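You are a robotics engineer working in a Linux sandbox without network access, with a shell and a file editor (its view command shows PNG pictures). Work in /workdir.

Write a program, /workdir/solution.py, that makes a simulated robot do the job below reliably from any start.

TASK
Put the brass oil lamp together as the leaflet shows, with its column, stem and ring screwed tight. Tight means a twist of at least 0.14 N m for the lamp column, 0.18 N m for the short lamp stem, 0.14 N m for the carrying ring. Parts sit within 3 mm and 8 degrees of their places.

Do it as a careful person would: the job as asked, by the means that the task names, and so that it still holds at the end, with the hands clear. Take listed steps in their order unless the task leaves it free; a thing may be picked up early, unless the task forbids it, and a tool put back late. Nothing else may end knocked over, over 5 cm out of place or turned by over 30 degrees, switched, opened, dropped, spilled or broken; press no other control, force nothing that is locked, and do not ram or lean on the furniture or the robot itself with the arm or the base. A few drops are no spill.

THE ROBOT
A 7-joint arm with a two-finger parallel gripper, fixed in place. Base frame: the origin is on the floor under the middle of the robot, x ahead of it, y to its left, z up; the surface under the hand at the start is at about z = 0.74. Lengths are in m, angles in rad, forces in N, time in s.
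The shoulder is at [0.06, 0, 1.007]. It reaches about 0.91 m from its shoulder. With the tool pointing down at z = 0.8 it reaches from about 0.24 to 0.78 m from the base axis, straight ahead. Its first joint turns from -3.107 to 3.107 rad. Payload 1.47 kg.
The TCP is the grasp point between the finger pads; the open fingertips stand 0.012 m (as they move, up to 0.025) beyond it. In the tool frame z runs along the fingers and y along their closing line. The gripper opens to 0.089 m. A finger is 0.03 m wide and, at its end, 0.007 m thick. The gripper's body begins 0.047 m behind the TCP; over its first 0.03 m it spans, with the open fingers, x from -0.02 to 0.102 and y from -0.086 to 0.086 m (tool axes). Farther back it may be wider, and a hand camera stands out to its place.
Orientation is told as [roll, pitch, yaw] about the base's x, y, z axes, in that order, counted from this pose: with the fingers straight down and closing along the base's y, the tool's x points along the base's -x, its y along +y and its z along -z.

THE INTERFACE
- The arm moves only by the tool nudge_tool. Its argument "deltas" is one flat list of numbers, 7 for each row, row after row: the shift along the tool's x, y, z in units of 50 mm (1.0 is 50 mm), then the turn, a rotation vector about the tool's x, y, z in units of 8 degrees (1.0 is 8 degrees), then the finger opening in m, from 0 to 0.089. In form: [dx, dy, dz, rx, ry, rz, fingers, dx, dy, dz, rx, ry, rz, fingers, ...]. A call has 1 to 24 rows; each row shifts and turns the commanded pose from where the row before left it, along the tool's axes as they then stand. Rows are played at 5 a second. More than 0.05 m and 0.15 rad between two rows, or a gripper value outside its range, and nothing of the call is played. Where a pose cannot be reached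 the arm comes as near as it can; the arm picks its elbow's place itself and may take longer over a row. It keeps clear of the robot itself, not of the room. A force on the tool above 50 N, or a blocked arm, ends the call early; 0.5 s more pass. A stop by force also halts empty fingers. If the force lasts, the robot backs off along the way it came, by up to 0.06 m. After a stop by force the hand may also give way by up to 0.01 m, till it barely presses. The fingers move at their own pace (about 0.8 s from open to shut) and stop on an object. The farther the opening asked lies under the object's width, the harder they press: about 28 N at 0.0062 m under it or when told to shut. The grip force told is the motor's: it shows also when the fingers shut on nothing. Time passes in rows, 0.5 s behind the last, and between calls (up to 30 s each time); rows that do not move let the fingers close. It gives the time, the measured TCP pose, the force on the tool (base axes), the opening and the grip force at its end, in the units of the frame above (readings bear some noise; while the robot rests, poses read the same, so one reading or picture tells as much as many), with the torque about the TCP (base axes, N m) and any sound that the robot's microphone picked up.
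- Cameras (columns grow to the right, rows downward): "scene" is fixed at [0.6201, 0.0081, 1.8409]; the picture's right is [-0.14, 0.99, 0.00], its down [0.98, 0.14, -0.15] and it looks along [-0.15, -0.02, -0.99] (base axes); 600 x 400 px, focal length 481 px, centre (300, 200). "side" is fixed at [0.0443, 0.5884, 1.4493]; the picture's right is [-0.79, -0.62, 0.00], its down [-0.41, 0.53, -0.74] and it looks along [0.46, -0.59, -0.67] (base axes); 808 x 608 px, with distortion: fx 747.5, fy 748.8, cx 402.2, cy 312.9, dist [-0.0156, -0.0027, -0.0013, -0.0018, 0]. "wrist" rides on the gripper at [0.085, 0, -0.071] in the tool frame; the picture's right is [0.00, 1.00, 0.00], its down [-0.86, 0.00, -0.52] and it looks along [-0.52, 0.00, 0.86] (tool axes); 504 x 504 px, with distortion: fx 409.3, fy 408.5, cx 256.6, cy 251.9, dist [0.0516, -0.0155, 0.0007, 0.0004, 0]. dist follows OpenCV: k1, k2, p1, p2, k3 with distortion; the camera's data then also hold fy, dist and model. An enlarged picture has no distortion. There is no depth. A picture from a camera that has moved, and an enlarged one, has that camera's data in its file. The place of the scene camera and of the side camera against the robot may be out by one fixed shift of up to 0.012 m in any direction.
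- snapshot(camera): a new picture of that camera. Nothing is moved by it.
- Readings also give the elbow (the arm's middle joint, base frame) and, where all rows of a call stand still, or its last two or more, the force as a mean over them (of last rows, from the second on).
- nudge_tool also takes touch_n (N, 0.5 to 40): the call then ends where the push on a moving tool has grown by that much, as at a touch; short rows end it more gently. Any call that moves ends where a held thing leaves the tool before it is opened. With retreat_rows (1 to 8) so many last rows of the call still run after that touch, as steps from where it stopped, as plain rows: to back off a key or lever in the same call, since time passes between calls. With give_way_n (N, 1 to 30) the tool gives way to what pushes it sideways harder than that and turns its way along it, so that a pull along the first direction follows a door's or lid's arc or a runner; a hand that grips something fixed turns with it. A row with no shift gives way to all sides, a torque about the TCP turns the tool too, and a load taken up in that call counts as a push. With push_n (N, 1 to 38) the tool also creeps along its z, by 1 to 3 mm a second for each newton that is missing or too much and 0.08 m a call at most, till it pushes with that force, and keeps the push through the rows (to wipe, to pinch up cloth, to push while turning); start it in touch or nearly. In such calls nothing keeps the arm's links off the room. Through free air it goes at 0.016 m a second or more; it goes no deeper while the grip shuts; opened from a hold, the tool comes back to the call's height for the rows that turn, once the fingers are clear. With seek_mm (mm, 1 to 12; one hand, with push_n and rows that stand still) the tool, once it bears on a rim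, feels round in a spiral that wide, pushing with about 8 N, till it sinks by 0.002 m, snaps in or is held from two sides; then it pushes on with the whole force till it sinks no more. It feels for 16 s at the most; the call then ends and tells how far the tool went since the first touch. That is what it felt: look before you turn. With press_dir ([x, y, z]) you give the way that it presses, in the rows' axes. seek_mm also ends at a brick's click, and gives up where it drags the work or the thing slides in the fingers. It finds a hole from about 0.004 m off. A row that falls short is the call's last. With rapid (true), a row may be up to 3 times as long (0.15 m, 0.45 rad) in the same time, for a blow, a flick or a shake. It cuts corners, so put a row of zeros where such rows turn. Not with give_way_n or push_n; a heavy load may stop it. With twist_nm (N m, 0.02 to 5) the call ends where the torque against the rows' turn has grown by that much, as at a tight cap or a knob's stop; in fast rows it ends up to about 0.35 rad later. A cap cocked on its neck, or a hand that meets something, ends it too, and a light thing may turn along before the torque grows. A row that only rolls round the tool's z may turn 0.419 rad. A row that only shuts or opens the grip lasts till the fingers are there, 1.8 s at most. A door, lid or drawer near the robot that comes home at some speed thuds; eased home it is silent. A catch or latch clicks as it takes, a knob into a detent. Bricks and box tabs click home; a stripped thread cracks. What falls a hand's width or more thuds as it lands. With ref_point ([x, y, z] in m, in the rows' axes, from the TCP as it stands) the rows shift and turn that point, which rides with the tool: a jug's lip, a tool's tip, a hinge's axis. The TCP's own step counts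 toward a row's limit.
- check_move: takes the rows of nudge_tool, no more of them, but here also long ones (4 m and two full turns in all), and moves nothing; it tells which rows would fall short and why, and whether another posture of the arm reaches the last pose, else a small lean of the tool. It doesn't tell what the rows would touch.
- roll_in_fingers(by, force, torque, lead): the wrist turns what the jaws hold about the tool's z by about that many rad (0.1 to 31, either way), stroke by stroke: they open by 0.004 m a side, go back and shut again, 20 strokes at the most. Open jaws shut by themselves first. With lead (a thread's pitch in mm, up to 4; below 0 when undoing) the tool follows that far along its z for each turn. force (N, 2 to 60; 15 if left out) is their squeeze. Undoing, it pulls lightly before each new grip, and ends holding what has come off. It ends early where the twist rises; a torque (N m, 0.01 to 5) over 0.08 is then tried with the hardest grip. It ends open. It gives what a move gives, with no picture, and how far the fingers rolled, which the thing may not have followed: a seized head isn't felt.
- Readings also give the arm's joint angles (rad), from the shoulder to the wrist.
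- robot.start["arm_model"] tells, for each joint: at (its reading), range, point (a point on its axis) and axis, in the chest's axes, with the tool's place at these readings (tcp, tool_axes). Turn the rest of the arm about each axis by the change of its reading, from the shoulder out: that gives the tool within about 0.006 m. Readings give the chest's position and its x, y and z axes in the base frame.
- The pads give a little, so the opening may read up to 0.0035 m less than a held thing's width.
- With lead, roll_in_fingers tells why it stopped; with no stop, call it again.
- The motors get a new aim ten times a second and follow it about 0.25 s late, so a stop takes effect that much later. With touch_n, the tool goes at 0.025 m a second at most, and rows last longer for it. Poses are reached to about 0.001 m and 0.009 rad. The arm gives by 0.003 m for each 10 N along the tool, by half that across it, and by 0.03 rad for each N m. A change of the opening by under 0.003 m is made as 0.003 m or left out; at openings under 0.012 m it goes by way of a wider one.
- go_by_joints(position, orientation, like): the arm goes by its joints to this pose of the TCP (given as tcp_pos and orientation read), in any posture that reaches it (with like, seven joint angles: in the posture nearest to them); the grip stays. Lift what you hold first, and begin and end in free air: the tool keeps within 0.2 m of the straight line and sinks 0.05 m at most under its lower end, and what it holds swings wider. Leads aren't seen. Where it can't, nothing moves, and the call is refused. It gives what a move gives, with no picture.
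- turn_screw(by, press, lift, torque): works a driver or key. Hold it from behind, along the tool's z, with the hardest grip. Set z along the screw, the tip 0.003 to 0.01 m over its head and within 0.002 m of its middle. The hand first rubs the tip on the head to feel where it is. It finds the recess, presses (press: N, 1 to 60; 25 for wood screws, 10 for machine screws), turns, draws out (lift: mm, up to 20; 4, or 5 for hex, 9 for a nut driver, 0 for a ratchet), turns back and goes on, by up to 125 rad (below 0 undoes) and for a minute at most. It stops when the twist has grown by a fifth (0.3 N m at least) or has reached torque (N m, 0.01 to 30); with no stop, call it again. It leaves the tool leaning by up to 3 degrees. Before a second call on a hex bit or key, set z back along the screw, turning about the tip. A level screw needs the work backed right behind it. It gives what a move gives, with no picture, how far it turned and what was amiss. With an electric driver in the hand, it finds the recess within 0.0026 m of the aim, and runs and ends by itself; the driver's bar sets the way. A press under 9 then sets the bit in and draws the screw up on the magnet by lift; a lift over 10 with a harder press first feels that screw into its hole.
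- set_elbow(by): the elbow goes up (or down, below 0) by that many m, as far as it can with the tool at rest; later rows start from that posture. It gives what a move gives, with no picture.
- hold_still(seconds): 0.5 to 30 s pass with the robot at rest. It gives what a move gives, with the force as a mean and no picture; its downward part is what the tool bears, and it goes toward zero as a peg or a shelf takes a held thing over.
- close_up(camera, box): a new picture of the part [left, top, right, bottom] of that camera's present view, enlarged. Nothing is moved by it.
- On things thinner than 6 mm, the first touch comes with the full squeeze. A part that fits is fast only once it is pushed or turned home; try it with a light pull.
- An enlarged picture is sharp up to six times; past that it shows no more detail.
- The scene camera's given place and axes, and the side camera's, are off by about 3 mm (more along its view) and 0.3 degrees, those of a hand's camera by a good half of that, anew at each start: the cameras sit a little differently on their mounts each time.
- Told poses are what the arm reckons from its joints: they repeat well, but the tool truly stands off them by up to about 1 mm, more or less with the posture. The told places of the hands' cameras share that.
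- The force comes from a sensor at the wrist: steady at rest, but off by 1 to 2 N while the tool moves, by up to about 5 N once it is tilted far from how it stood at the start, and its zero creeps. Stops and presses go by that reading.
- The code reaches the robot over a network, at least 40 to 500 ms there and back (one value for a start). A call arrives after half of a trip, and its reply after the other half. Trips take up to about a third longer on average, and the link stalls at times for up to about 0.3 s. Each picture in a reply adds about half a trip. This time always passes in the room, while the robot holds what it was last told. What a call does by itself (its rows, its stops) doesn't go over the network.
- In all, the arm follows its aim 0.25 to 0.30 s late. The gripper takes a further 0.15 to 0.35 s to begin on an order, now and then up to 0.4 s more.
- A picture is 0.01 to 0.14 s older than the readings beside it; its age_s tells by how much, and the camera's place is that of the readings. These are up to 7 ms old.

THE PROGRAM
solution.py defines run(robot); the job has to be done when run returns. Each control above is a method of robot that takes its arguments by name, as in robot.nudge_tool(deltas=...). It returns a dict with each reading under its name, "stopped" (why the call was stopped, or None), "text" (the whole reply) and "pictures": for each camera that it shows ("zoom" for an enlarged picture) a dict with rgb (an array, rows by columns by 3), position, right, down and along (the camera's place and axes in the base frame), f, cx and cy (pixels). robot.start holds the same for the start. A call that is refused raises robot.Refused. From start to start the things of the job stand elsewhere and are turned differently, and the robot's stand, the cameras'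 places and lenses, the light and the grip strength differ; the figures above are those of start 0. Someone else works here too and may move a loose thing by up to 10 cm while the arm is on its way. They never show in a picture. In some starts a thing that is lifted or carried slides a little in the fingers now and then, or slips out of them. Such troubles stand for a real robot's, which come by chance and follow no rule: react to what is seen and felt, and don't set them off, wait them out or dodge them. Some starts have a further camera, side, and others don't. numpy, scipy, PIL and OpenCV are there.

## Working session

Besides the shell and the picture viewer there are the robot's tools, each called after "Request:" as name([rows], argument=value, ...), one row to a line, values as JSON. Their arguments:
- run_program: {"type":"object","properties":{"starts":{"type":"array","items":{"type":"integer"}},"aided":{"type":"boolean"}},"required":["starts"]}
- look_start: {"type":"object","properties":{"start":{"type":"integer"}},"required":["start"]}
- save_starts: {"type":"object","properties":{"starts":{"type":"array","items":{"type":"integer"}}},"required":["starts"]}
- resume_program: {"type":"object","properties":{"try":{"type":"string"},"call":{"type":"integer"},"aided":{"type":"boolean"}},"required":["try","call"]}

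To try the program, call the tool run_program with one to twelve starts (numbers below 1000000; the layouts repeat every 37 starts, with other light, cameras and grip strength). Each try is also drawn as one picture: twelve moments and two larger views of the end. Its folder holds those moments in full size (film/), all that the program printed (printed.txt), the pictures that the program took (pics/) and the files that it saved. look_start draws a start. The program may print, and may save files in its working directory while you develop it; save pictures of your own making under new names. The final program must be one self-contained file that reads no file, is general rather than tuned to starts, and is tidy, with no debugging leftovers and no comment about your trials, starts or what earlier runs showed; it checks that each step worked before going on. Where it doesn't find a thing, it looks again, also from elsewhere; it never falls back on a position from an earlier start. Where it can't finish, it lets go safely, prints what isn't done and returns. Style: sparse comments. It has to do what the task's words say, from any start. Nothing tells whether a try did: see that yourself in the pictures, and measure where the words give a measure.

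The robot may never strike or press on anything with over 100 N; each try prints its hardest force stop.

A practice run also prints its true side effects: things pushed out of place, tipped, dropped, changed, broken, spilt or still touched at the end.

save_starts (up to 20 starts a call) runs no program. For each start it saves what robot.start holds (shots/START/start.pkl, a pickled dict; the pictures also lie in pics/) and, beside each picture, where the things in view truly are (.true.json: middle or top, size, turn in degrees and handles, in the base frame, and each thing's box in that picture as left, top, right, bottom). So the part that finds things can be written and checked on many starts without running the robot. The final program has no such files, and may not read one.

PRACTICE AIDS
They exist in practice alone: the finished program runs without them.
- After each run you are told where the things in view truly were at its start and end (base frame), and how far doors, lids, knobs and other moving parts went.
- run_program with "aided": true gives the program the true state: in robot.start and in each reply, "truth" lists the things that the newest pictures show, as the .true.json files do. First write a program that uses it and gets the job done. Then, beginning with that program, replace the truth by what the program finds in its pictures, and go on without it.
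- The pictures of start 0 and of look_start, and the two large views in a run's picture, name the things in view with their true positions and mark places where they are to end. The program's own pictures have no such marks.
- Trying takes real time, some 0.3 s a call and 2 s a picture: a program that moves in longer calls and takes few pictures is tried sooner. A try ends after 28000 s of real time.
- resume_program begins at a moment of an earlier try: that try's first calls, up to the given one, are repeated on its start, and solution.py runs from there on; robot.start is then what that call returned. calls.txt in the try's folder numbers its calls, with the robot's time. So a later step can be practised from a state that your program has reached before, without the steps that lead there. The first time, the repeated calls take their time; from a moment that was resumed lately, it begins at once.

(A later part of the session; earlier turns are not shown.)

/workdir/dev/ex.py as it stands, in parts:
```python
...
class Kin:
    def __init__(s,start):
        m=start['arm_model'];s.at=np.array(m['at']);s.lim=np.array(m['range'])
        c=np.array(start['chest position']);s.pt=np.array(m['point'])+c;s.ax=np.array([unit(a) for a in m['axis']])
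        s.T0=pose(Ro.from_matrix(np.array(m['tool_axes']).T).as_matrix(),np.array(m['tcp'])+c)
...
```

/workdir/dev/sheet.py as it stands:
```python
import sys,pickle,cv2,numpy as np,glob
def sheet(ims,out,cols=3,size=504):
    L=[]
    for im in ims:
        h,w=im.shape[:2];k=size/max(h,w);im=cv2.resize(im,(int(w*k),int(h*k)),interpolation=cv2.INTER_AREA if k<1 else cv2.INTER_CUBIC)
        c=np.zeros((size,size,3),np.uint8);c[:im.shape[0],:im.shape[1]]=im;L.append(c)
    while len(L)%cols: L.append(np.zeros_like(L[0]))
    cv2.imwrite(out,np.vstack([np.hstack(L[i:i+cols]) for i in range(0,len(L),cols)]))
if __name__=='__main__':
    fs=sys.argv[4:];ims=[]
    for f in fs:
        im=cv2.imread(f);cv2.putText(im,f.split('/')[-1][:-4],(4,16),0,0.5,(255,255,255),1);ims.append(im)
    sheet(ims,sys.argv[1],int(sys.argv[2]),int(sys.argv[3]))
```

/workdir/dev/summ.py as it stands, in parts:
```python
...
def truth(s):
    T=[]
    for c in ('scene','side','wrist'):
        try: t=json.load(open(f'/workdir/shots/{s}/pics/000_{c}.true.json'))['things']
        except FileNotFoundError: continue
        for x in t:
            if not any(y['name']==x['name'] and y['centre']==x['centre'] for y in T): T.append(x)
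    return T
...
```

View /workdir/start0/pics/000_scene.png

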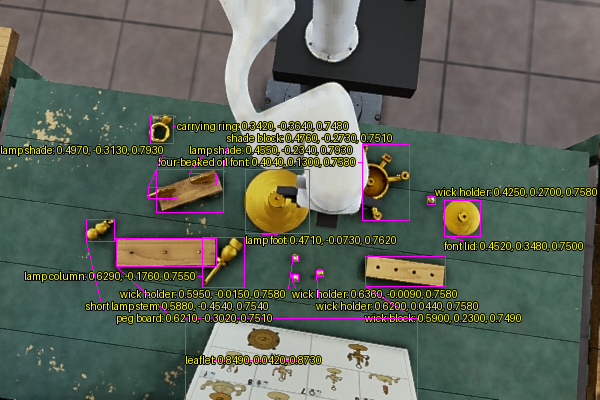

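View /workdir/start0/pics/000_side.png

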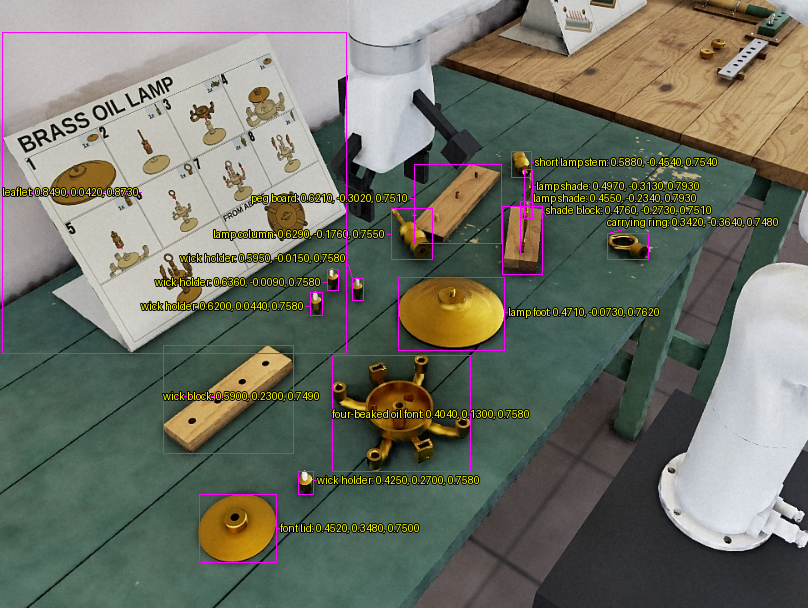

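```bash
cd /workdir; python3 dev/summ.py; python3 -c "
import sys;sys.path.insert(0,'dev')
from summ import *
for x in truth(0): print(x)
import pickle
s=pickle.load(open('shots/0/start.pkl','rb'));print(s['arm_model']); print({k:v for k,v in s['pictures']['wrist'].items() if k!='rgb'})"
```

```text
--- 0
   column (0.63,-0.18,0.755) r0.65 y49 t93 | stem (0.59,-0.45,0.754) r0.74 y-133 t88 | ring (0.34,-0.36,0.748) r0.50 y68 t99
   foot (0.47,-0.07) r0.48 y-82 | font (0.40,0.13) r0.42 y153 | lid (0.45,0.35) r0.57 y-162 | leaflet (0.85,0.04) r0.85 y-91 | block (0.48,-0.27) r0.55 y-62 | board (0.62,-0.30) r0.69 y-82
   wicks r0.50 t0 | r0.64 t0 | r0.62 t0 | r0.60 t0 {(0.035, 0.035, 0.126)} {0.74}
--- 1
   column (0.50,-0.39,0.757) r0.63 y-137 t91 | stem (0.55,-0.57,0.765) r0.79 y96 t86 | ring (0.59,-0.40,0.755) r0.71 y76 t113
   foot (0.47,-0.23) r0.53 y-145 | font (0.31,-0.03) r0.31 y178 | lid (0.38,0.12) r0.40 y-19 | block (0.29,-0.35) r0.45 y-76 | board (0.54,-0.47) r0.72 y-92
   wicks r0.59 t0 | r0.47 t0 | r0.55 t0 | r0.76 t0 {(0.035, 0.035, 0.126)} {0.74}
--- 2
   column (0.71,-0.22,0.755) r0.74 y132 t93 | stem (0.38,-0.26,0.754) r0.46 y58 t88 | ring (0.69,-0.17,0.748) r0.71 y-165 t99
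   foot (0.53,-0.22) r0.57 y170 | font (0.43,-0.01) r0.44 y-17 | lid (0.54,0.32) r0.63 y-71 | block (0.35,-0.33) r0.48 y-54 | board (0.56,-0.45) r0.72 y-90
   wicks r0.52 t0 | r0.69 t0 | r0.51 t0 | r0.42 t0 {(0.035, 0.035, 0.126)} {0.74}
--- 3
   column (0.76,0.24,0.757) r0.79 y-91 t91 | stem (0.67,0.38,0.754) r0.77 y90 t88 | ring (0.84,0.28,0.750) r0.88 y42 t92
   foot (0.54,0.27) r0.61 y141 | font (0.33,0.39) r0.51 y-51 | lid (0.19,0.69) r0.72 y148 | block (0.69,0.09) r0.69 y-46 | board (0.79,0.26) r0.83 y-59
   wicks r0.73 t0 | r0.63 t0 | r0.73 t90 | r0.86 t0 {(0.035, 0.035, 0.126)} {0.74}
--- 4
   column (0.79,0.14,0.767) r0.80 y29 t93 | stem (0.77,0.05,0.754) r0.77 y12 t88 | ring (0.86,0.23,0.748) r0.89 y-177 t99
   foot (0.61,0.26) r0.67 y-32 | font (0.25,0.46) r0.53 y-112 | lid (0.37,0.26) r0.45 y68
   wicks r0.55 t0 | r0.63 t0 | r0.76 t0 | r0.64 t0 {(0.035, 0.035, 0.126)} {0.74}
--- 5
   column (0.63,0.16,0.756) r0.65 y-95 t93 | stem (0.81,-0.02,0.754) r0.81 y-175 t88 | ring (0.59,0.09,0.748) r0.60 y91 t99
   foot (0.64,0.38) r0.74 y-94 | font (0.37,0.44) r0.57 y-20 | lid (0.20,0.61) r0.64 y130 | block (0.71,0.08) r0.72 y-50
   wicks r0.78 t0 | r0.50 t0 | r0.56 t0 | r0.61 t0 {(0.035, 0.035, 0.126)} {0.74}
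--- 6
   column (0.37,-0.27,0.761) r0.46 y179 t84 | stem (0.62,-0.42,0.754) r0.75 y-145 t88 | ring (0.53,-0.51,0.748) r0.74 y-46 t99
   foot (0.48,-0.04) r0.48 y-90 | font (0.40,0.18) r0.44 y-109 | lid (0.42,0.43) r0.60 y48
   wicks r0.63 t0 | r0.69 t0 | r0.66 t0 | r0.64 t0 {(0.035, 0.035, 0.126)} {0.74}
--- 7
   column (0.55,0.26,0.756) r0.61 y-119 t93 | stem (0.55,-0.02,0.753) r0.55 y-64 t88 | ring (0.87,0.09,0.748) r0.87 y-15 t99
   foot (0.51,0.10) r0.52 y56 | font (0.29,0.40) r0.50 y-13 | lid (0.44,0.65) r0.79 y-110
   wicks r0.51 t0 | r0.52 t0 | r0.59 t0 | r0.66 t0 {(0.035, 0.035, 0.126)} {0.74}
--- 8
   column (0.69,-0.04,0.756) r0.70 y107 t93 | stem (0.36,-0.23,0.753) r0.43 y-156 t88 | ring (0.67,-0.34,0.748) r0.75 y-169 t99
   foot (0.52,-0.22) r0.56 y67 | font (0.46,0.02) r0.46 y53 | lid (0.57,0.37) r0.67 y76
   wicks r0.65 t0 | r0.68 t0 | r0.59 t0 | r0.69 t0 {(0.035, 0.035, 0.126)} {0.74}
--- 9
   column (0.67,-0.31,0.760) r0.74 y-114 t105 | stem (0.66,-0.02,0.753) r0.66 y-115 t88 | ring (0.32,-0.24,0.748) r0.40 y-72 t99
   foot (0.56,0.10) r0.57 y174 | font (0.35,0.33) r0.48 y89 | lid (0.38,0.55) r0.67 y-55
   wicks r0.61 t0 | r0.65 t0 | r0.65 t0 | r0.82 t0 {(0.035, 0.035, 0.126)} {0.74}
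--- 10
   column (0.53,-0.20,0.755) r0.57 y123 t93 | stem (0.48,-0.39,0.754) r0.61 y93 t88 | ring (0.56,-0.27,0.755) r0.62 y-78 t112
   foot (0.40,-0.04) r0.40 y4 | font (0.39,0.15) r0.42 y96 | lid (0.37,0.33) r0.49 y171 | block (0.43,-0.27) r0.51 y-111 | board (0.56,-0.35) r0.67 y-111 | leaflet (0.80,-0.08) r0.80 y-88
   wicks r0.65 t0 | r0.53 t0 | r0.66 t0 | r0.60 t0 {(0.035, 0.035, 0.126)} {0.74}
--- 11
   column (0.65,-0.11,0.756) r0.66 y-41 t93 | stem (0.67,-0.34,0.754) r0.75 y28 t88 | ring (0.58,-0.41,0.760) r0.71 y92 t99
   foot (0.40,-0.22) r0.46 y26 | font (0.43,0.03) r0.43 y-90 | lid (0.46,0.16) r0.49 y-85
   wicks r0.36 t0 | r0.65 t0 | r0.46 t0 | r0.69 t0 {(0.035, 0.035, 0.126)} {0.74}
--- 12
   column (0.57,-0.25,0.756) r0.62 y-168 t93 | stem (0.47,-0.25,0.754) r0.54 y-29 t88 | ring (0.54,-0.52,0.748) r0.75 y168 t99
   foot (0.56,-0.03) r0.56 y93 | font (0.35,0.09) r0.36 y158 | lid (0.41,0.34) r0.53 y103 | leaflet (0.77,-0.01) r0.77 y-90
   wicks r0.44 t0 | r0.73 t0 | r0.45 t0 | r0.51 t0 {(0.035, 0.035, 0.126)} {0.74}
--- 13
   column (0.35,-0.16,0.756) r0.38 y-135 t93 | stem (0.37,-0.28,0.753) r0.46 y-103 t88 | ring (0.66,-0.34,0.748) r0.74 y-149 t99
   foot (0.52,-0.23) r0.57 y-4 | font (0.34,0.00) r0.34 y84 | lid (0.37,0.25) r0.45 y-1
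   wicks r0.49 t0 | r0.50 t0 | r0.55 t0 | r0.63 t0 {(0.035, 0.035, 0.126)} {0.74}
--- 14
   column (0.59,-0.54,0.756) r0.80 y-11 t93 | stem (0.63,-0.27,0.754) r0.69 y72 t88 | ring (0.62,-0.36,0.748) r0.72 y-11 t99
   foot (0.33,-0.23) r0.40 y-93 | font (0.51,-0.07) r0.51 y-101 | lid (0.38,0.32) r0.50 y118
   wicks r0.43 t0 | r0.66 t90 | r0.33 t0 | r0.60 t0 {(0.035, 0.035, 0.126)} {0.74}
--- 15
   column (0.56,-0.41,0.756) r0.70 y124 t93 | stem (0.64,-0.63,0.754) r0.90 y-4 t88 | ring (0.48,-0.46,0.748) r0.66 y176 t99
   foot (0.45,-0.25) r0.52 y17 | font (0.46,-0.05) r0.46 y-21 | lid (0.45,0.15) r0.48 y-62 | block (0.34,-0.45) r0.56 y-122 | board (0.56,-0.57) r0.80 y-90
   wicks r0.64 t0 | r0.73 t0 | r0.70 t0 | r0.72 t0 {(0.035, 0.035, 0.126)} {0.74}
--- 16
   column (0.56,-0.26,0.756) r0.61 y104 t93 | stem (0.67,-0.40,0.754) r0.78 y-17 t88 | ring (0.54,-0.55,0.748) r0.77 y-5 t99
   foot (0.39,-0.15) r0.42 y-171 | font (0.61,-0.09) r0.62 y9 | lid (0.39,0.08) r0.40 y113
   wicks r0.50 t0 | r0.56 t0 | r0.37 t0 | r0.46 t0 {(0.035, 0.035, 0.126)} {0.74}
--- 17
   column (0.53,-0.47,0.757) r0.71 y-81 t91 | stem (0.57,-0.44,0.754) r0.72 y-101 t88 | ring (0.65,-0.39,0.748) r0.76 y-14 t99
   foot (0.47,-0.28) r0.55 y-121 | font (0.44,-0.09) r0.44 y-179 | lid (0.42,0.16) r0.45 y-95
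   wicks r0.41 t0 | r0.74 t0 | r0.65 t0 | r0.73 t0 {(0.035, 0.035, 0.126)} {0.74}
--- 18
   column (0.85,0.08,0.769) r0.86 y-42 t76 | stem (0.79,-0.06,0.754) r0.79 y26 t88 | ring (0.63,-0.10,0.748) r0.64 y-124 t99
   foot (0.53,0.16) r0.56 y-11 | font (0.29,0.36) r0.46 y140 | lid (0.19,0.54) r0.57 y104
   wicks r0.59 t0 | r0.57 t0 | r0.75 t0 | r0.72 t0 {(0.035, 0.035, 0.126)} {0.74}
--- 19
   column (0.61,-0.06,0.756) r0.61 y153 t93 | stem (0.44,-0.39,0.754) r0.59 y20 t88 | ring (0.46,-0.28,0.748) r0.54 y80 t99
   foot (0.46,-0.01) r0.46 y72 | font (0.41,0.19) r0.45 y-90 | lid (0.60,0.43) r0.73 y122
   wicks r0.51 t0 | r0.62 t0 | r0.63 t0 | r0.56 t0 {(0.035, 0.035, 0.126)} {0.74}
{'name': 'lamp foot', 'centre': [0.471, -0.073, 0.762], 'size': [0.148, 0.148, 0.044], 'yaw': -82.0, 'tilt': 0, 'foot_top_z': [0.74, 0.784], 'box': [245, 169, 309, 233]}
{'name': 'four-beaked oil font', 'centre': [0.404, 0.13, 0.758], 'size': [0.144, 0.131, 0.036], 'yaw': 153.0, 'tilt': 0, 'foot_top_z': [0.74, 0.776], 'box': [362, 144, 409, 220]}
{'name': 'wick holder', 'centre': [0.425, 0.27, 0.758], 'size': [0.015, 0.015, 0.037], 'yaw': -57.0, 'tilt': 0, 'foot_top_z': [0.74, 0.777], 'box': [427, 196, 435, 204]}
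{'name': 'wick holder', 'centre': [0.636, -0.009, 0.758], 'size': [0.015, 0.015, 0.037], 'yaw': 161.0, 'tilt': 0, 'foot_top_z': [0.74, 0.777], 'box': [292, 274, 298, 281]}
{'name': 'wick holder', 'centre': [0.62, 0.044, 0.758], 'size': [0.015, 0.015, 0.037], 'yaw': 42.0, 'tilt': 0, 'foot_top_z': [0.74, 0.777], 'box': [316, 270, 323, 276]}
{'name': 'wick holder', 'centre': [0.595, -0.015, 0.758], 'size': [0.015, 0.015, 0.037], 'yaw': -99.0, 'tilt': 0, 'foot_top_z': [0.74, 0.777], 'box': [292, 255, 298, 261]}
{'name': 'font lid', 'centre': [0.452, 0.348, 0.75], 'size': [0.082, 0.082, 0.02], 'yaw': -162.0, 'tilt': 0, 'foot_top_z': [0.74, 0.76], 'box': [444, 200, 480, 236]}
{'name': 'lamp shade', 'centre': [0.455, -0.234, 0.793], 'size': [0.056, 0.005, 0.095], 'yaw': -62.0, 'tilt': 0, 'foot_top_z': [0.746, 0.841], 'box': [189, 173, 216, 185]}
{'name': 'lamp shade', 'centre': [0.497, -0.313, 0.793], 'size': [0.056, 0.005, 0.095], 'yaw': -62.0, 'tilt': 0, 'foot_top_z': [0.746, 0.841], 'box': [148, 187, 177, 198]}
{'name': 'lamp column', 'centre': [0.629, -0.176, 0.755], 'size': [0.035, 0.035, 0.126], 'yaw': 49.0, 'tilt': 93, 'foot_top_z': [0.731, 0.78], 'box': [202, 237, 244, 287]}
{'name': 'short lamp stem', 'centre': [0.588, -0.454, 0.754], 'size': [0.027, 0.027, 0.062], 'yaw': -133.0, 'tilt': 88, 'foot_top_z': [0.735, 0.773], 'box': [86, 219, 114, 241]}
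{'name': 'carrying ring', 'centre': [0.342, -0.364, 0.748], 'size': [0.05, 0.022, 0.067], 'yaw': 68.0, 'tilt': 99, 'foot_top_z': [0.732, 0.764], 'box': [150, 115, 173, 143]}
{'name': 'wick block', 'centre': [0.59, 0.23, 0.749], 'size': [0.17, 0.044, 0.019], 'yaw': -90.0, 'tilt': 0, 'foot_top_z': [0.74, 0.759], 'box': [365, 256, 445, 286]}
{'name': 'leaflet', 'centre': [0.849, 0.042, 0.873], 'size': [0.42, 0.193, 0.265], 'yaw': -91.0, 'tilt': 0, 'foot_top_z': [0.74, 1.005], 'box': [185, 318, 417, 400]}
{'name': 'shade block', 'centre': [0.476, -0.273, 0.751], 'size': [0.14, 0.05, 0.022], 'yaw': -62.0, 'tilt': 0, 'foot_top_z': [0.74, 0.762], 'box': [156, 169, 223, 212]}
{'name': 'peg board', 'centre': [0.621, -0.302, 0.751], 'size': [0.22, 0.06, 0.023], 'yaw': -82.0, 'tilt': 0, 'foot_top_z': [0.74, 0.763], 'box': [116, 238, 216, 266]}
{'at': [1.59994, -0.64036, -1.26135, 2.07624, -0.62483, 1.34041, -2.56825], 'range': [[-3.05433, 3.05433], [-2.02458, 2.05949], [-3.05433, 3.05433], [-0.05236, 3.15905], [-3.05433, 3.05433], [-1.65806, 3.10669], [-3.05433, 3.05433]], 'point': [[0.06, 0.0, 0.0], [0.06, 0.0, 0.0], [0.0651, -0.175, 0.235], [0.1147, -0.1607, 0.2445], [0.4317, -0.0105, 0.2273], [0.4317, -0.0105, 0.2273], [0.4955, 0.0306, 0.1302]], 'axis': [[0.0, 0.0, 1.0], [-0.9996, -0.0292, 0.0], [0.0175, -0.5972, 0.8019], [-0.3267, 0.7546, 0.5691], [0.8184, 0.5271, -0.229], [-0.5415, 0.8407, -0.0005], [-0.0004, -0.0008, -1.0]], 'slides': [False, False, False, False, False, False, False], 'tcp': [0.4955, 0.0305, -0.0196], 'tool_axes': [[-1.0, 0.001, 0.0004], [0.001, 1.0, -0.0008], [-0.0004, -0.0008, -1.0]]}
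{'position': array([0.4093, 0.0295, 1.0593]), 'right': array([ 3.0e-04,  1.0e+00, -1.2e-03]), 'down': array([8.564e-01, 3.000e-04, 5.162e-01]), 'along': array([ 0.5162, -0.0012, -0.8564]), 'f': 409.3, 'cx': 256.6, 'cy': 251.9, 'fy': 408.5, 'dist': array([ 0.0516, -0.0155,  0.0007,  0.0004,  0.    ]), 'model': 'radial', 'age_s': 0.094}
```

```bash
cd /workdir; python3 -c "
import sys;sys.path.insert(0,'dev')
from sheet import sheet
import pickle
S=pickle.load(open('runs/015_start4/shots.pkl','rb'))
print([(s['name'],s['rgb'].shape) for s in S])
sheet([s['rgb'][:,:,::-1].copy() for s in S if s['name']=='leaf'],'view/a.png',2,808)
G=pickle.load(open('dev/geo.pkl','rb'));print({k:len(v) for k,v in G.items()})
ims=[z['rgb'][:,:,::-1].copy() for k,v in G.items() for z in v[:1]]
sheet(ims,'view/b.png',6,300)
"
```

```text
[('shade', (609, 808, 3)), ('shade', (609, 808, 3)), ('foot', (609, 808, 3)), ('leaf', (609, 808, 3)), ('leaf', (609, 808, 3)), ('leaf', (609, 808, 3)), ('leaf', (609, 808, 3))]
{'carrying ring top': 1, 'shade block top': 1, 'lamp foot 45': 1, 'four-beaked oil font 45': 1, 'font lid 45': 1, 'wick holder 45': 1, 'lamp shade 45': 1, 'grip0': 1, 'grip1': 1, 'grip2': 1, 'g0.089': 1, 'g0.050': 1, 'g0.030': 1, 'g0.015': 1, 'g0.000': 1, 'lamp foot top': 1, 'four-beaked oil font top': 1, 'font lid top': 1, 'lamp column top': 1, 'short lamp stem top': 1, 'wick block top': 1, 'peg board top': 1, 'four-beaked oil font side': 2, 'font lid side': 1, 'wick holder side': 1, 'lamp shade side': 1}
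```

View /workdir/view/a.png

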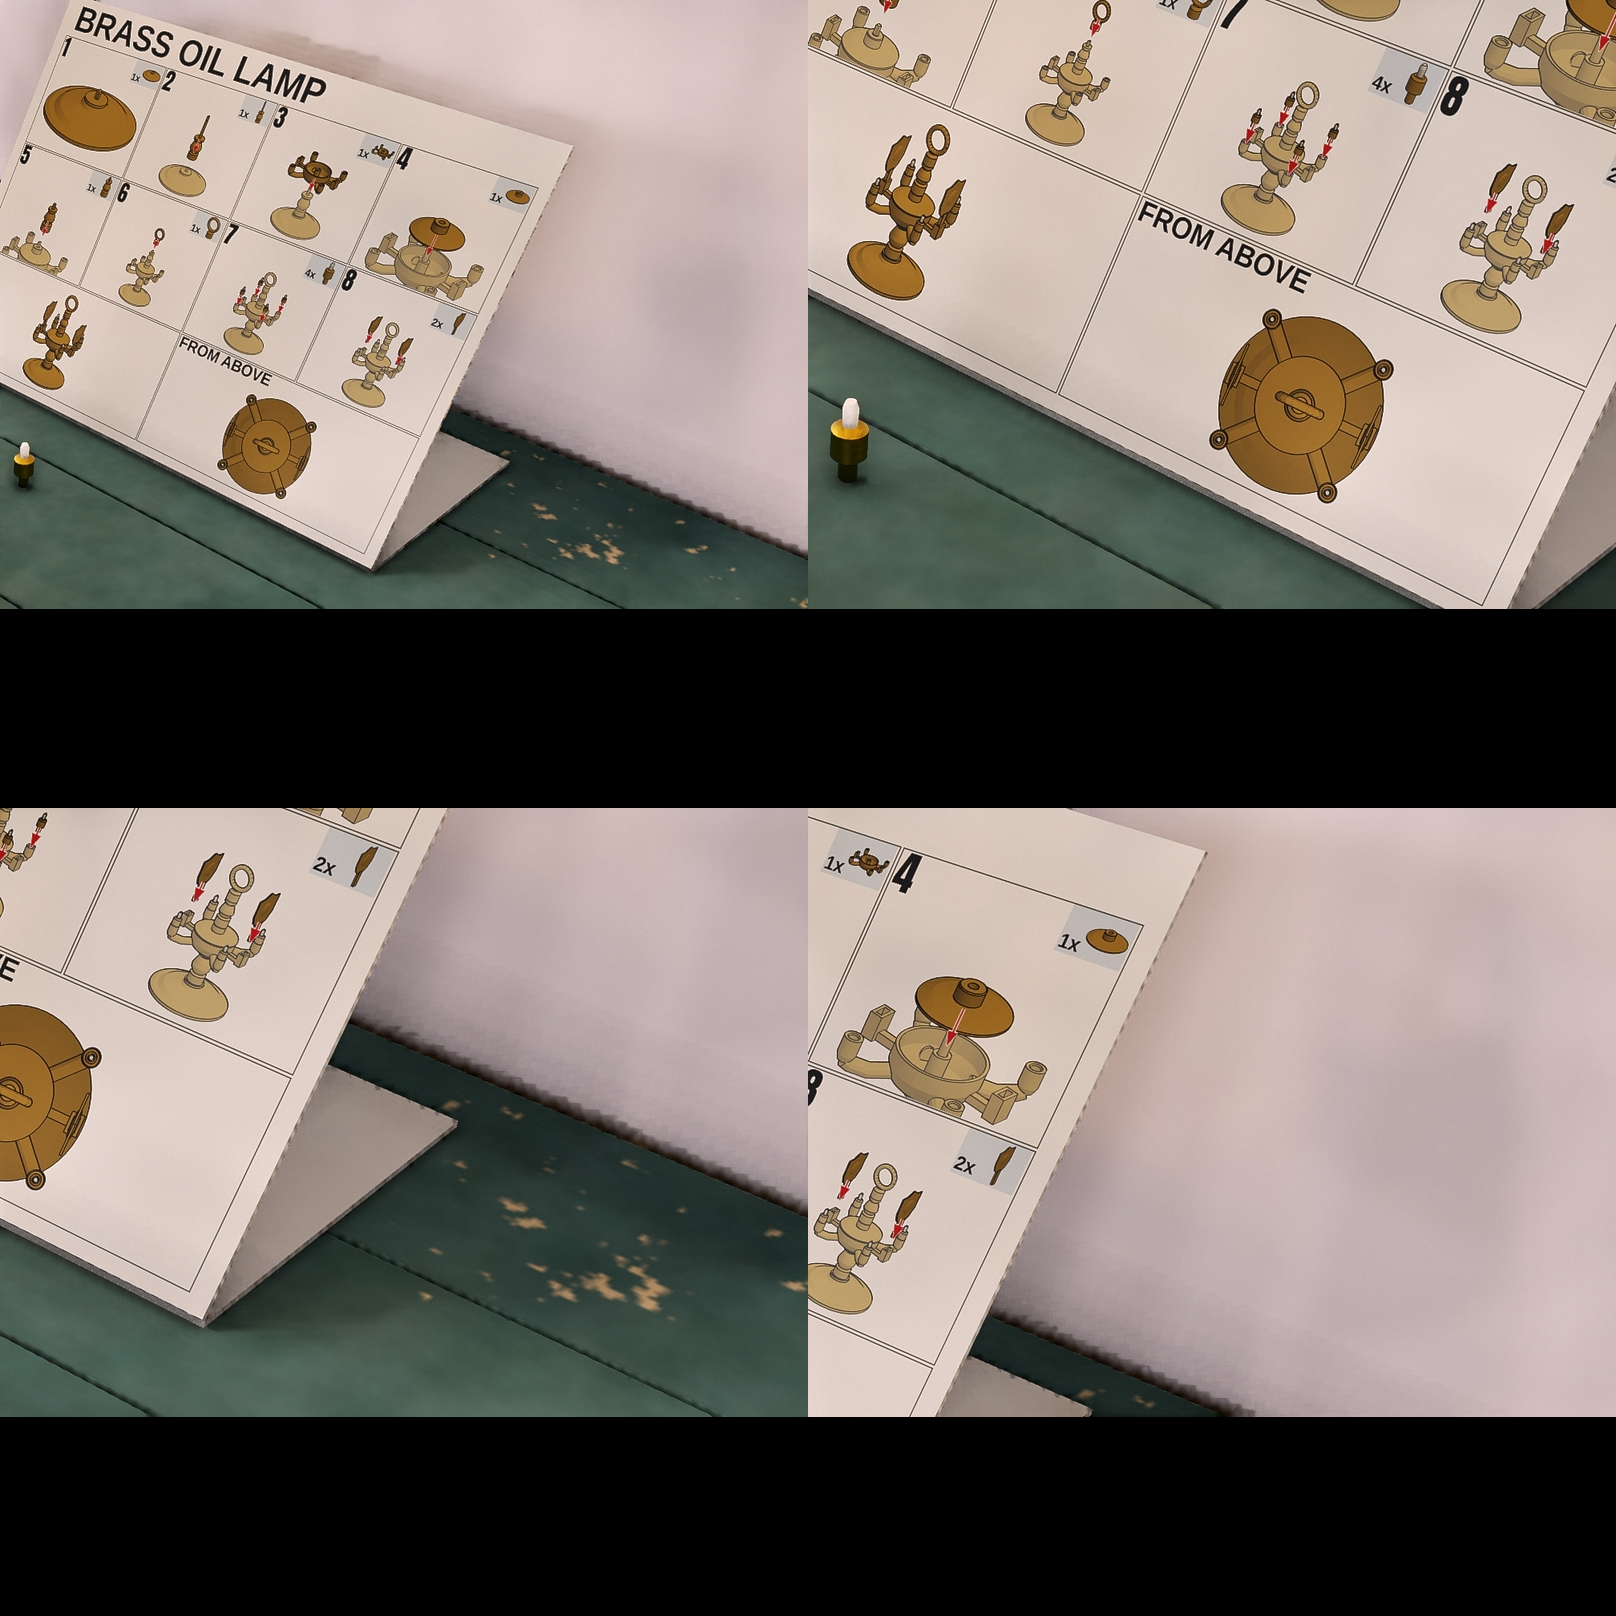

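View /workdir/view/b.png

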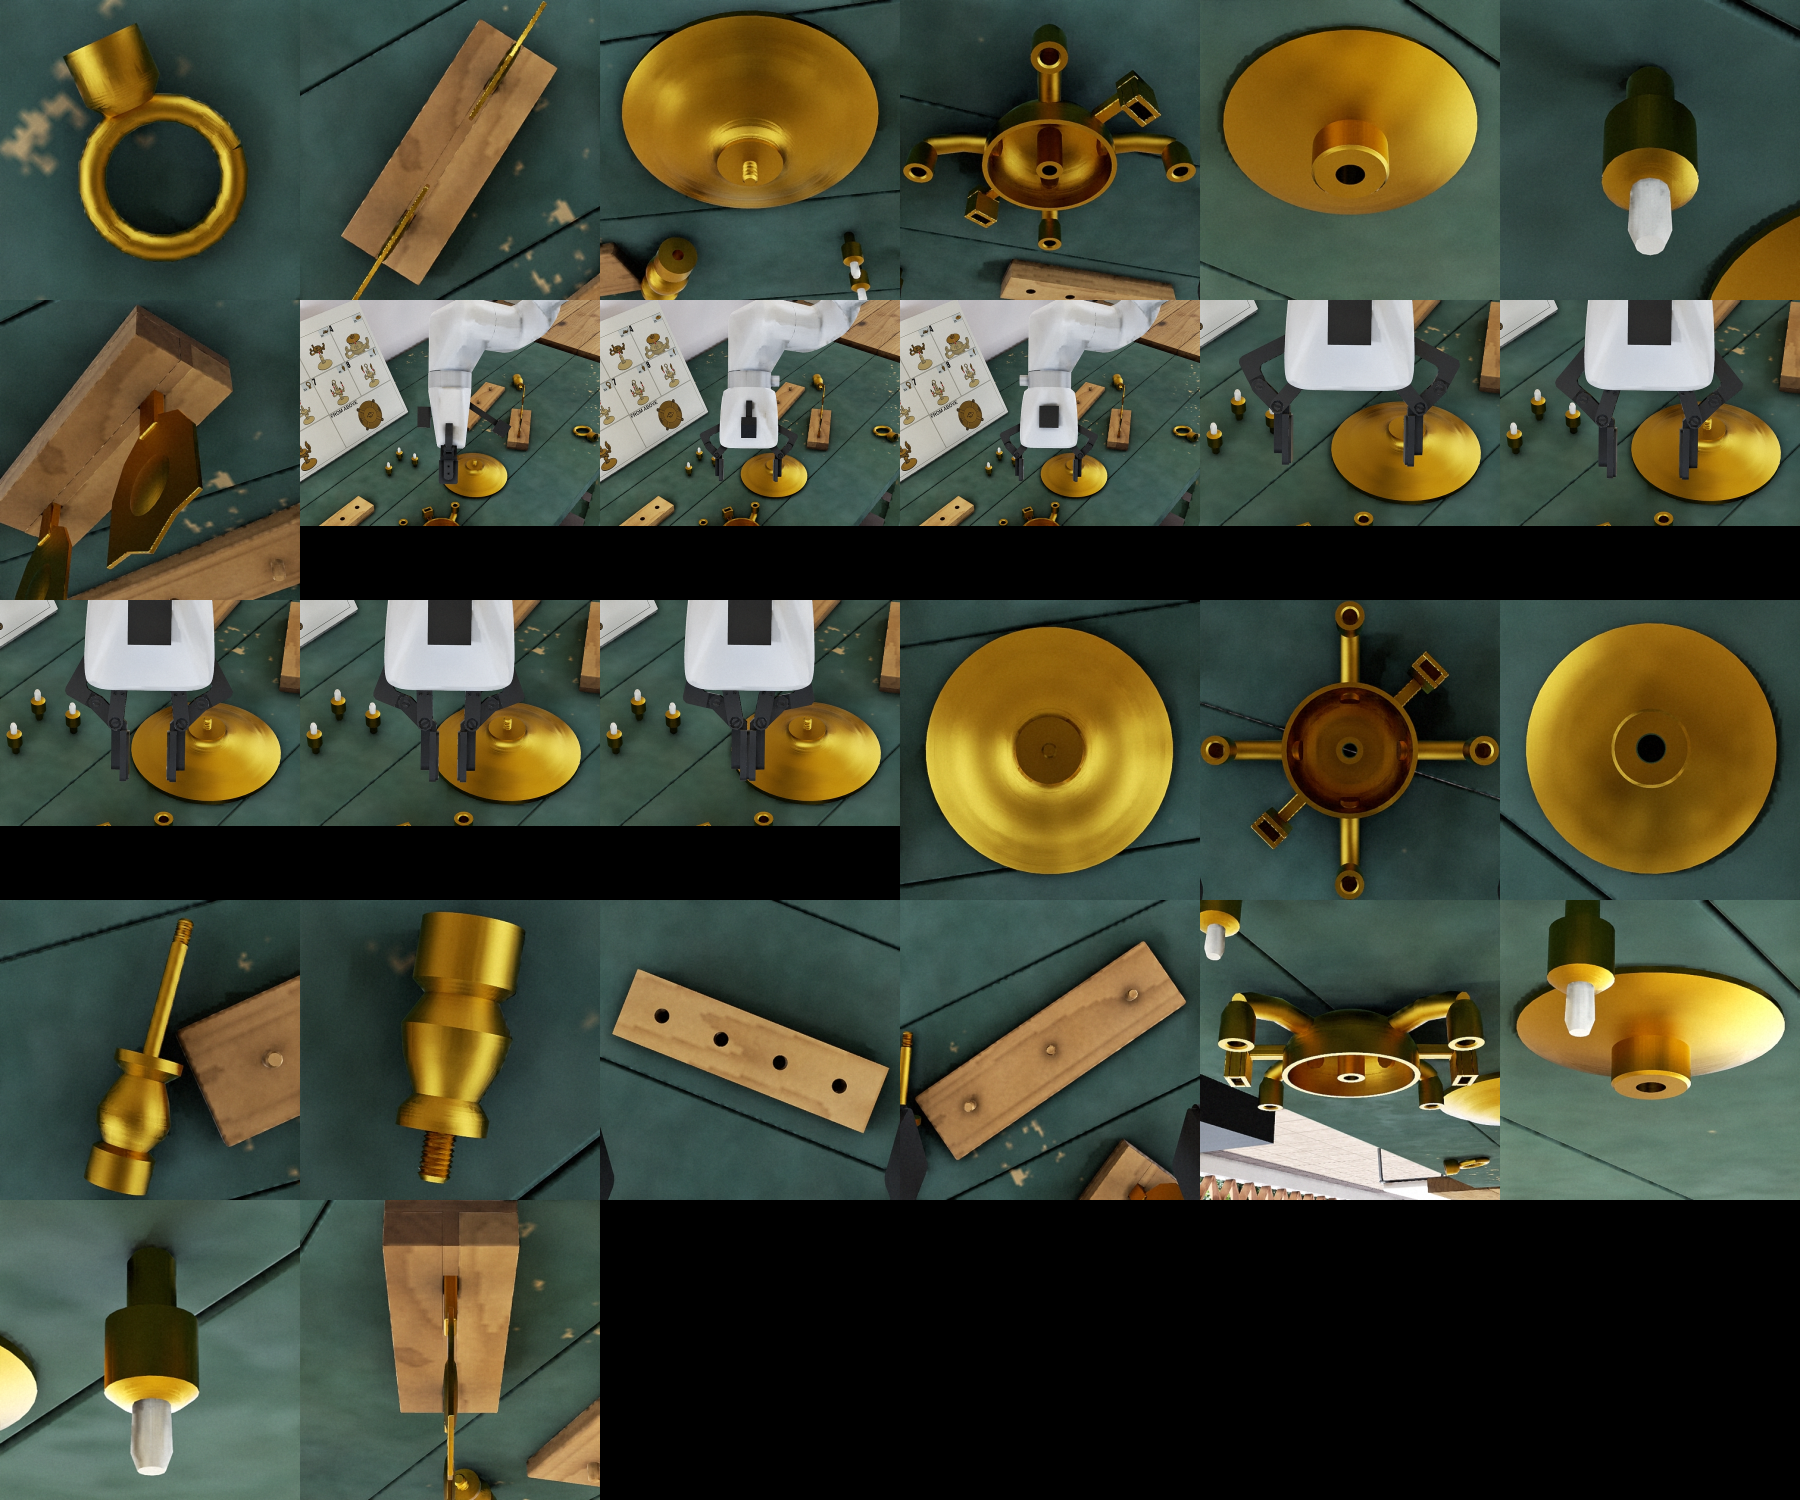

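```bash
cd /workdir; python3 - <<'E'
import sys;sys.path.insert(0,'dev')
from summ import *
for s in range(20):
    st=pickle.load(open(f'shots/{s}/start.pkl','rb'));T=truth(s);p=st['pictures']['scene']
    sh=[x for x in T if x['name']=='lamp shade']
    print(s,np.round(np.array(st['chest position'])+st['arm_model']['point'][0],3),st['tcp_pos'],np.round(p['position'],2),round(p['f']),p['rgb'].shape[:2],'dist' in p,[(x['foot_top_z'][0],x['tilt']) for x in sh], round(np.linalg.norm(np.subtract(sh[0]['centre'],sh[-1]['centre'])),3), st['pictures']['wrist']['rgb'].shape[:2],round(st['pictures']['wrist']['f']),sorted({x['name'] for x in T}-{'lamp foot','four-beaked oil font','wick holder','font lid','lamp shade','lamp column','short lamp stem','carrying ring'}))
E
```

```text
0 [ 0.06  -0.     1.007] [0.4956, 0.03, 0.9874] [0.62 0.01 1.84] 481 (400, 600) False [(0.746, 0), (0.746, 0)] 0.089 (504, 504) 409 ['leaflet', 'peg board', 'shade block', 'wick block']
1 [ 0.06  -0.     1.007] [0.3368, -0.3786, 1.046] [0.63 0.1  1.81] 383 (400, 600) False [(0.746, 0), (0.746, 0)] 0.089 (504, 504) 409 ['peg board', 'shade block']
2 [0.06  0.    1.007] [0.4241, -0.2112, 1.0478] [0.27 0.14 1.74] 390 (400, 600) False [(0.746, 0), (0.746, 0)] 0.09 (504, 504) 409 ['peg board', 'shade block']
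3 [0.06  0.    1.007] [0.4267, 0.3213, 1.0002] [0.39 0.25 1.83] 413 (400, 600) False [(0.746, 0), (0.746, 0)] 0.091 (504, 504) 409 ['peg board', 'shade block', 'wick block']
4 [0.06  0.    1.007] [0.3263, 0.1482, 1.0668] [0.3  0.26 1.77] 403 (400, 600) False [(0.746, 0), (0.746, 0)] 0.089 (504, 504) 409 []
5 [0.06  0.    1.007] [0.4545, 0.0899, 1.002] [0.29 0.19 1.84] 444 (400, 600) False [(0.746, 0), (0.746, 0)] 0.09 (504, 504) 409 ['shade block']
6 [ 0.06  -0.     1.007] [0.4352, 0.3097, 1.0364] [ 0.24 -0.25  1.88] 407 (400, 600) False [(0.746, 0), (0.746, 0)] 0.09 (504, 504) 409 ['wick block']
7 [0.06  0.    1.007] [0.128, 0.4701, 1.053] [0.37 0.06 1.84] 381 (400, 600) False [(0.746, 0), (0.746, 0)] 0.091 (504, 504) 409 ['wick block']
8 [ 0.06  -0.     1.007] [0.3998, 0.1789, 1.0146] [ 0.65 -0.08  1.85] 434 (400, 600) False [(0.746, 0), (0.746, 0)] 0.089 (504, 504) 409 ['wick block']
9 [ 0.06  -0.     1.007] [0.4181, 0.3324, 1.0285] [0.73 0.18 2.21] 550 (400, 600) False [(0.746, 0), (0.746, 0)] 0.091 (504, 504) 409 ['wick block']
10 [0.06  0.    1.007] [0.4566, -0.2771, 0.9975] [0.21 0.14 1.78] 352 (400, 600) False [(0.746, 0), (0.746, 0)] 0.09 (504, 504) 409 ['leaflet', 'peg board', 'shade block']
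11 [ 0.06  -0.     1.007] [0.3735, 0.1712, 1.0755] [ 0.28 -0.31  1.73] 415 (400, 600) False [(0.746, 0), (0.746, 0)] 0.089 (504, 504) 409 ['wick block']
12 [0.06  0.    1.007] [0.4498, 0.108, 0.9805] [0.54 0.22 1.82] 379 (400, 600) False [(0.746, 0), (0.746, 0)] 0.089 (504, 504) 409 ['leaflet', 'wick block']
13 [0.06  0.    1.007] [0.4112, 0.2121, 1.0775] [ 0.24 -0.3   1.81] 481 (400, 600) False [(0.746, 0), (0.746, 0)] 0.09 (504, 504) 409 ['wick block']
14 [0.06  0.    1.007] [0.4407, 0.1404, 1.0307] [ 0.07 -0.31  1.83] 451 (400, 600) False [(0.746, 0), (0.746, 0)] 0.09 (504, 504) 409 ['wick block']
15 [0.06  0.    1.007] [0.2405, -0.3872, 1.0047] [ 0.32 -0.51  1.79] 416 (400, 600) False [(0.746, 0), (0.746, 0)] 0.09 (504, 504) 409 ['peg board', 'shade block']
16 [ 0.06  -0.     1.007] [0.3755, 0.1212, 1.0558] [ 0.29 -0.29  1.81] 442 (400, 600) False [(0.746, 0), (0.746, 0)] 0.089 (504, 504) 409 ['wick block']
17 [ 0.06  -0.     1.007] [0.3428, 0.1021, 1.0497] [ 0.31 -0.3   1.79] 362 (400, 600) False [(0.746, 0), (0.746, 0)] 0.09 (504, 504) 409 ['wick block']
18 [0.06  0.    1.007] [0.3757, -0.1107, 1.0712] [0.29 0.17 1.84] 422 (400, 600) False [(0.746, 0), (0.746, 0)] 0.09 (504, 504) 409 []
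19 [ 0.06  -0.     1.007] [0.375, 0.3802, 1.0648] [ 0.22 -0.21  1.83] 423 (400, 600) False [(0.746, 0), (0.746, 0)] 0.09 (504, 504) 409 ['wick block']
```

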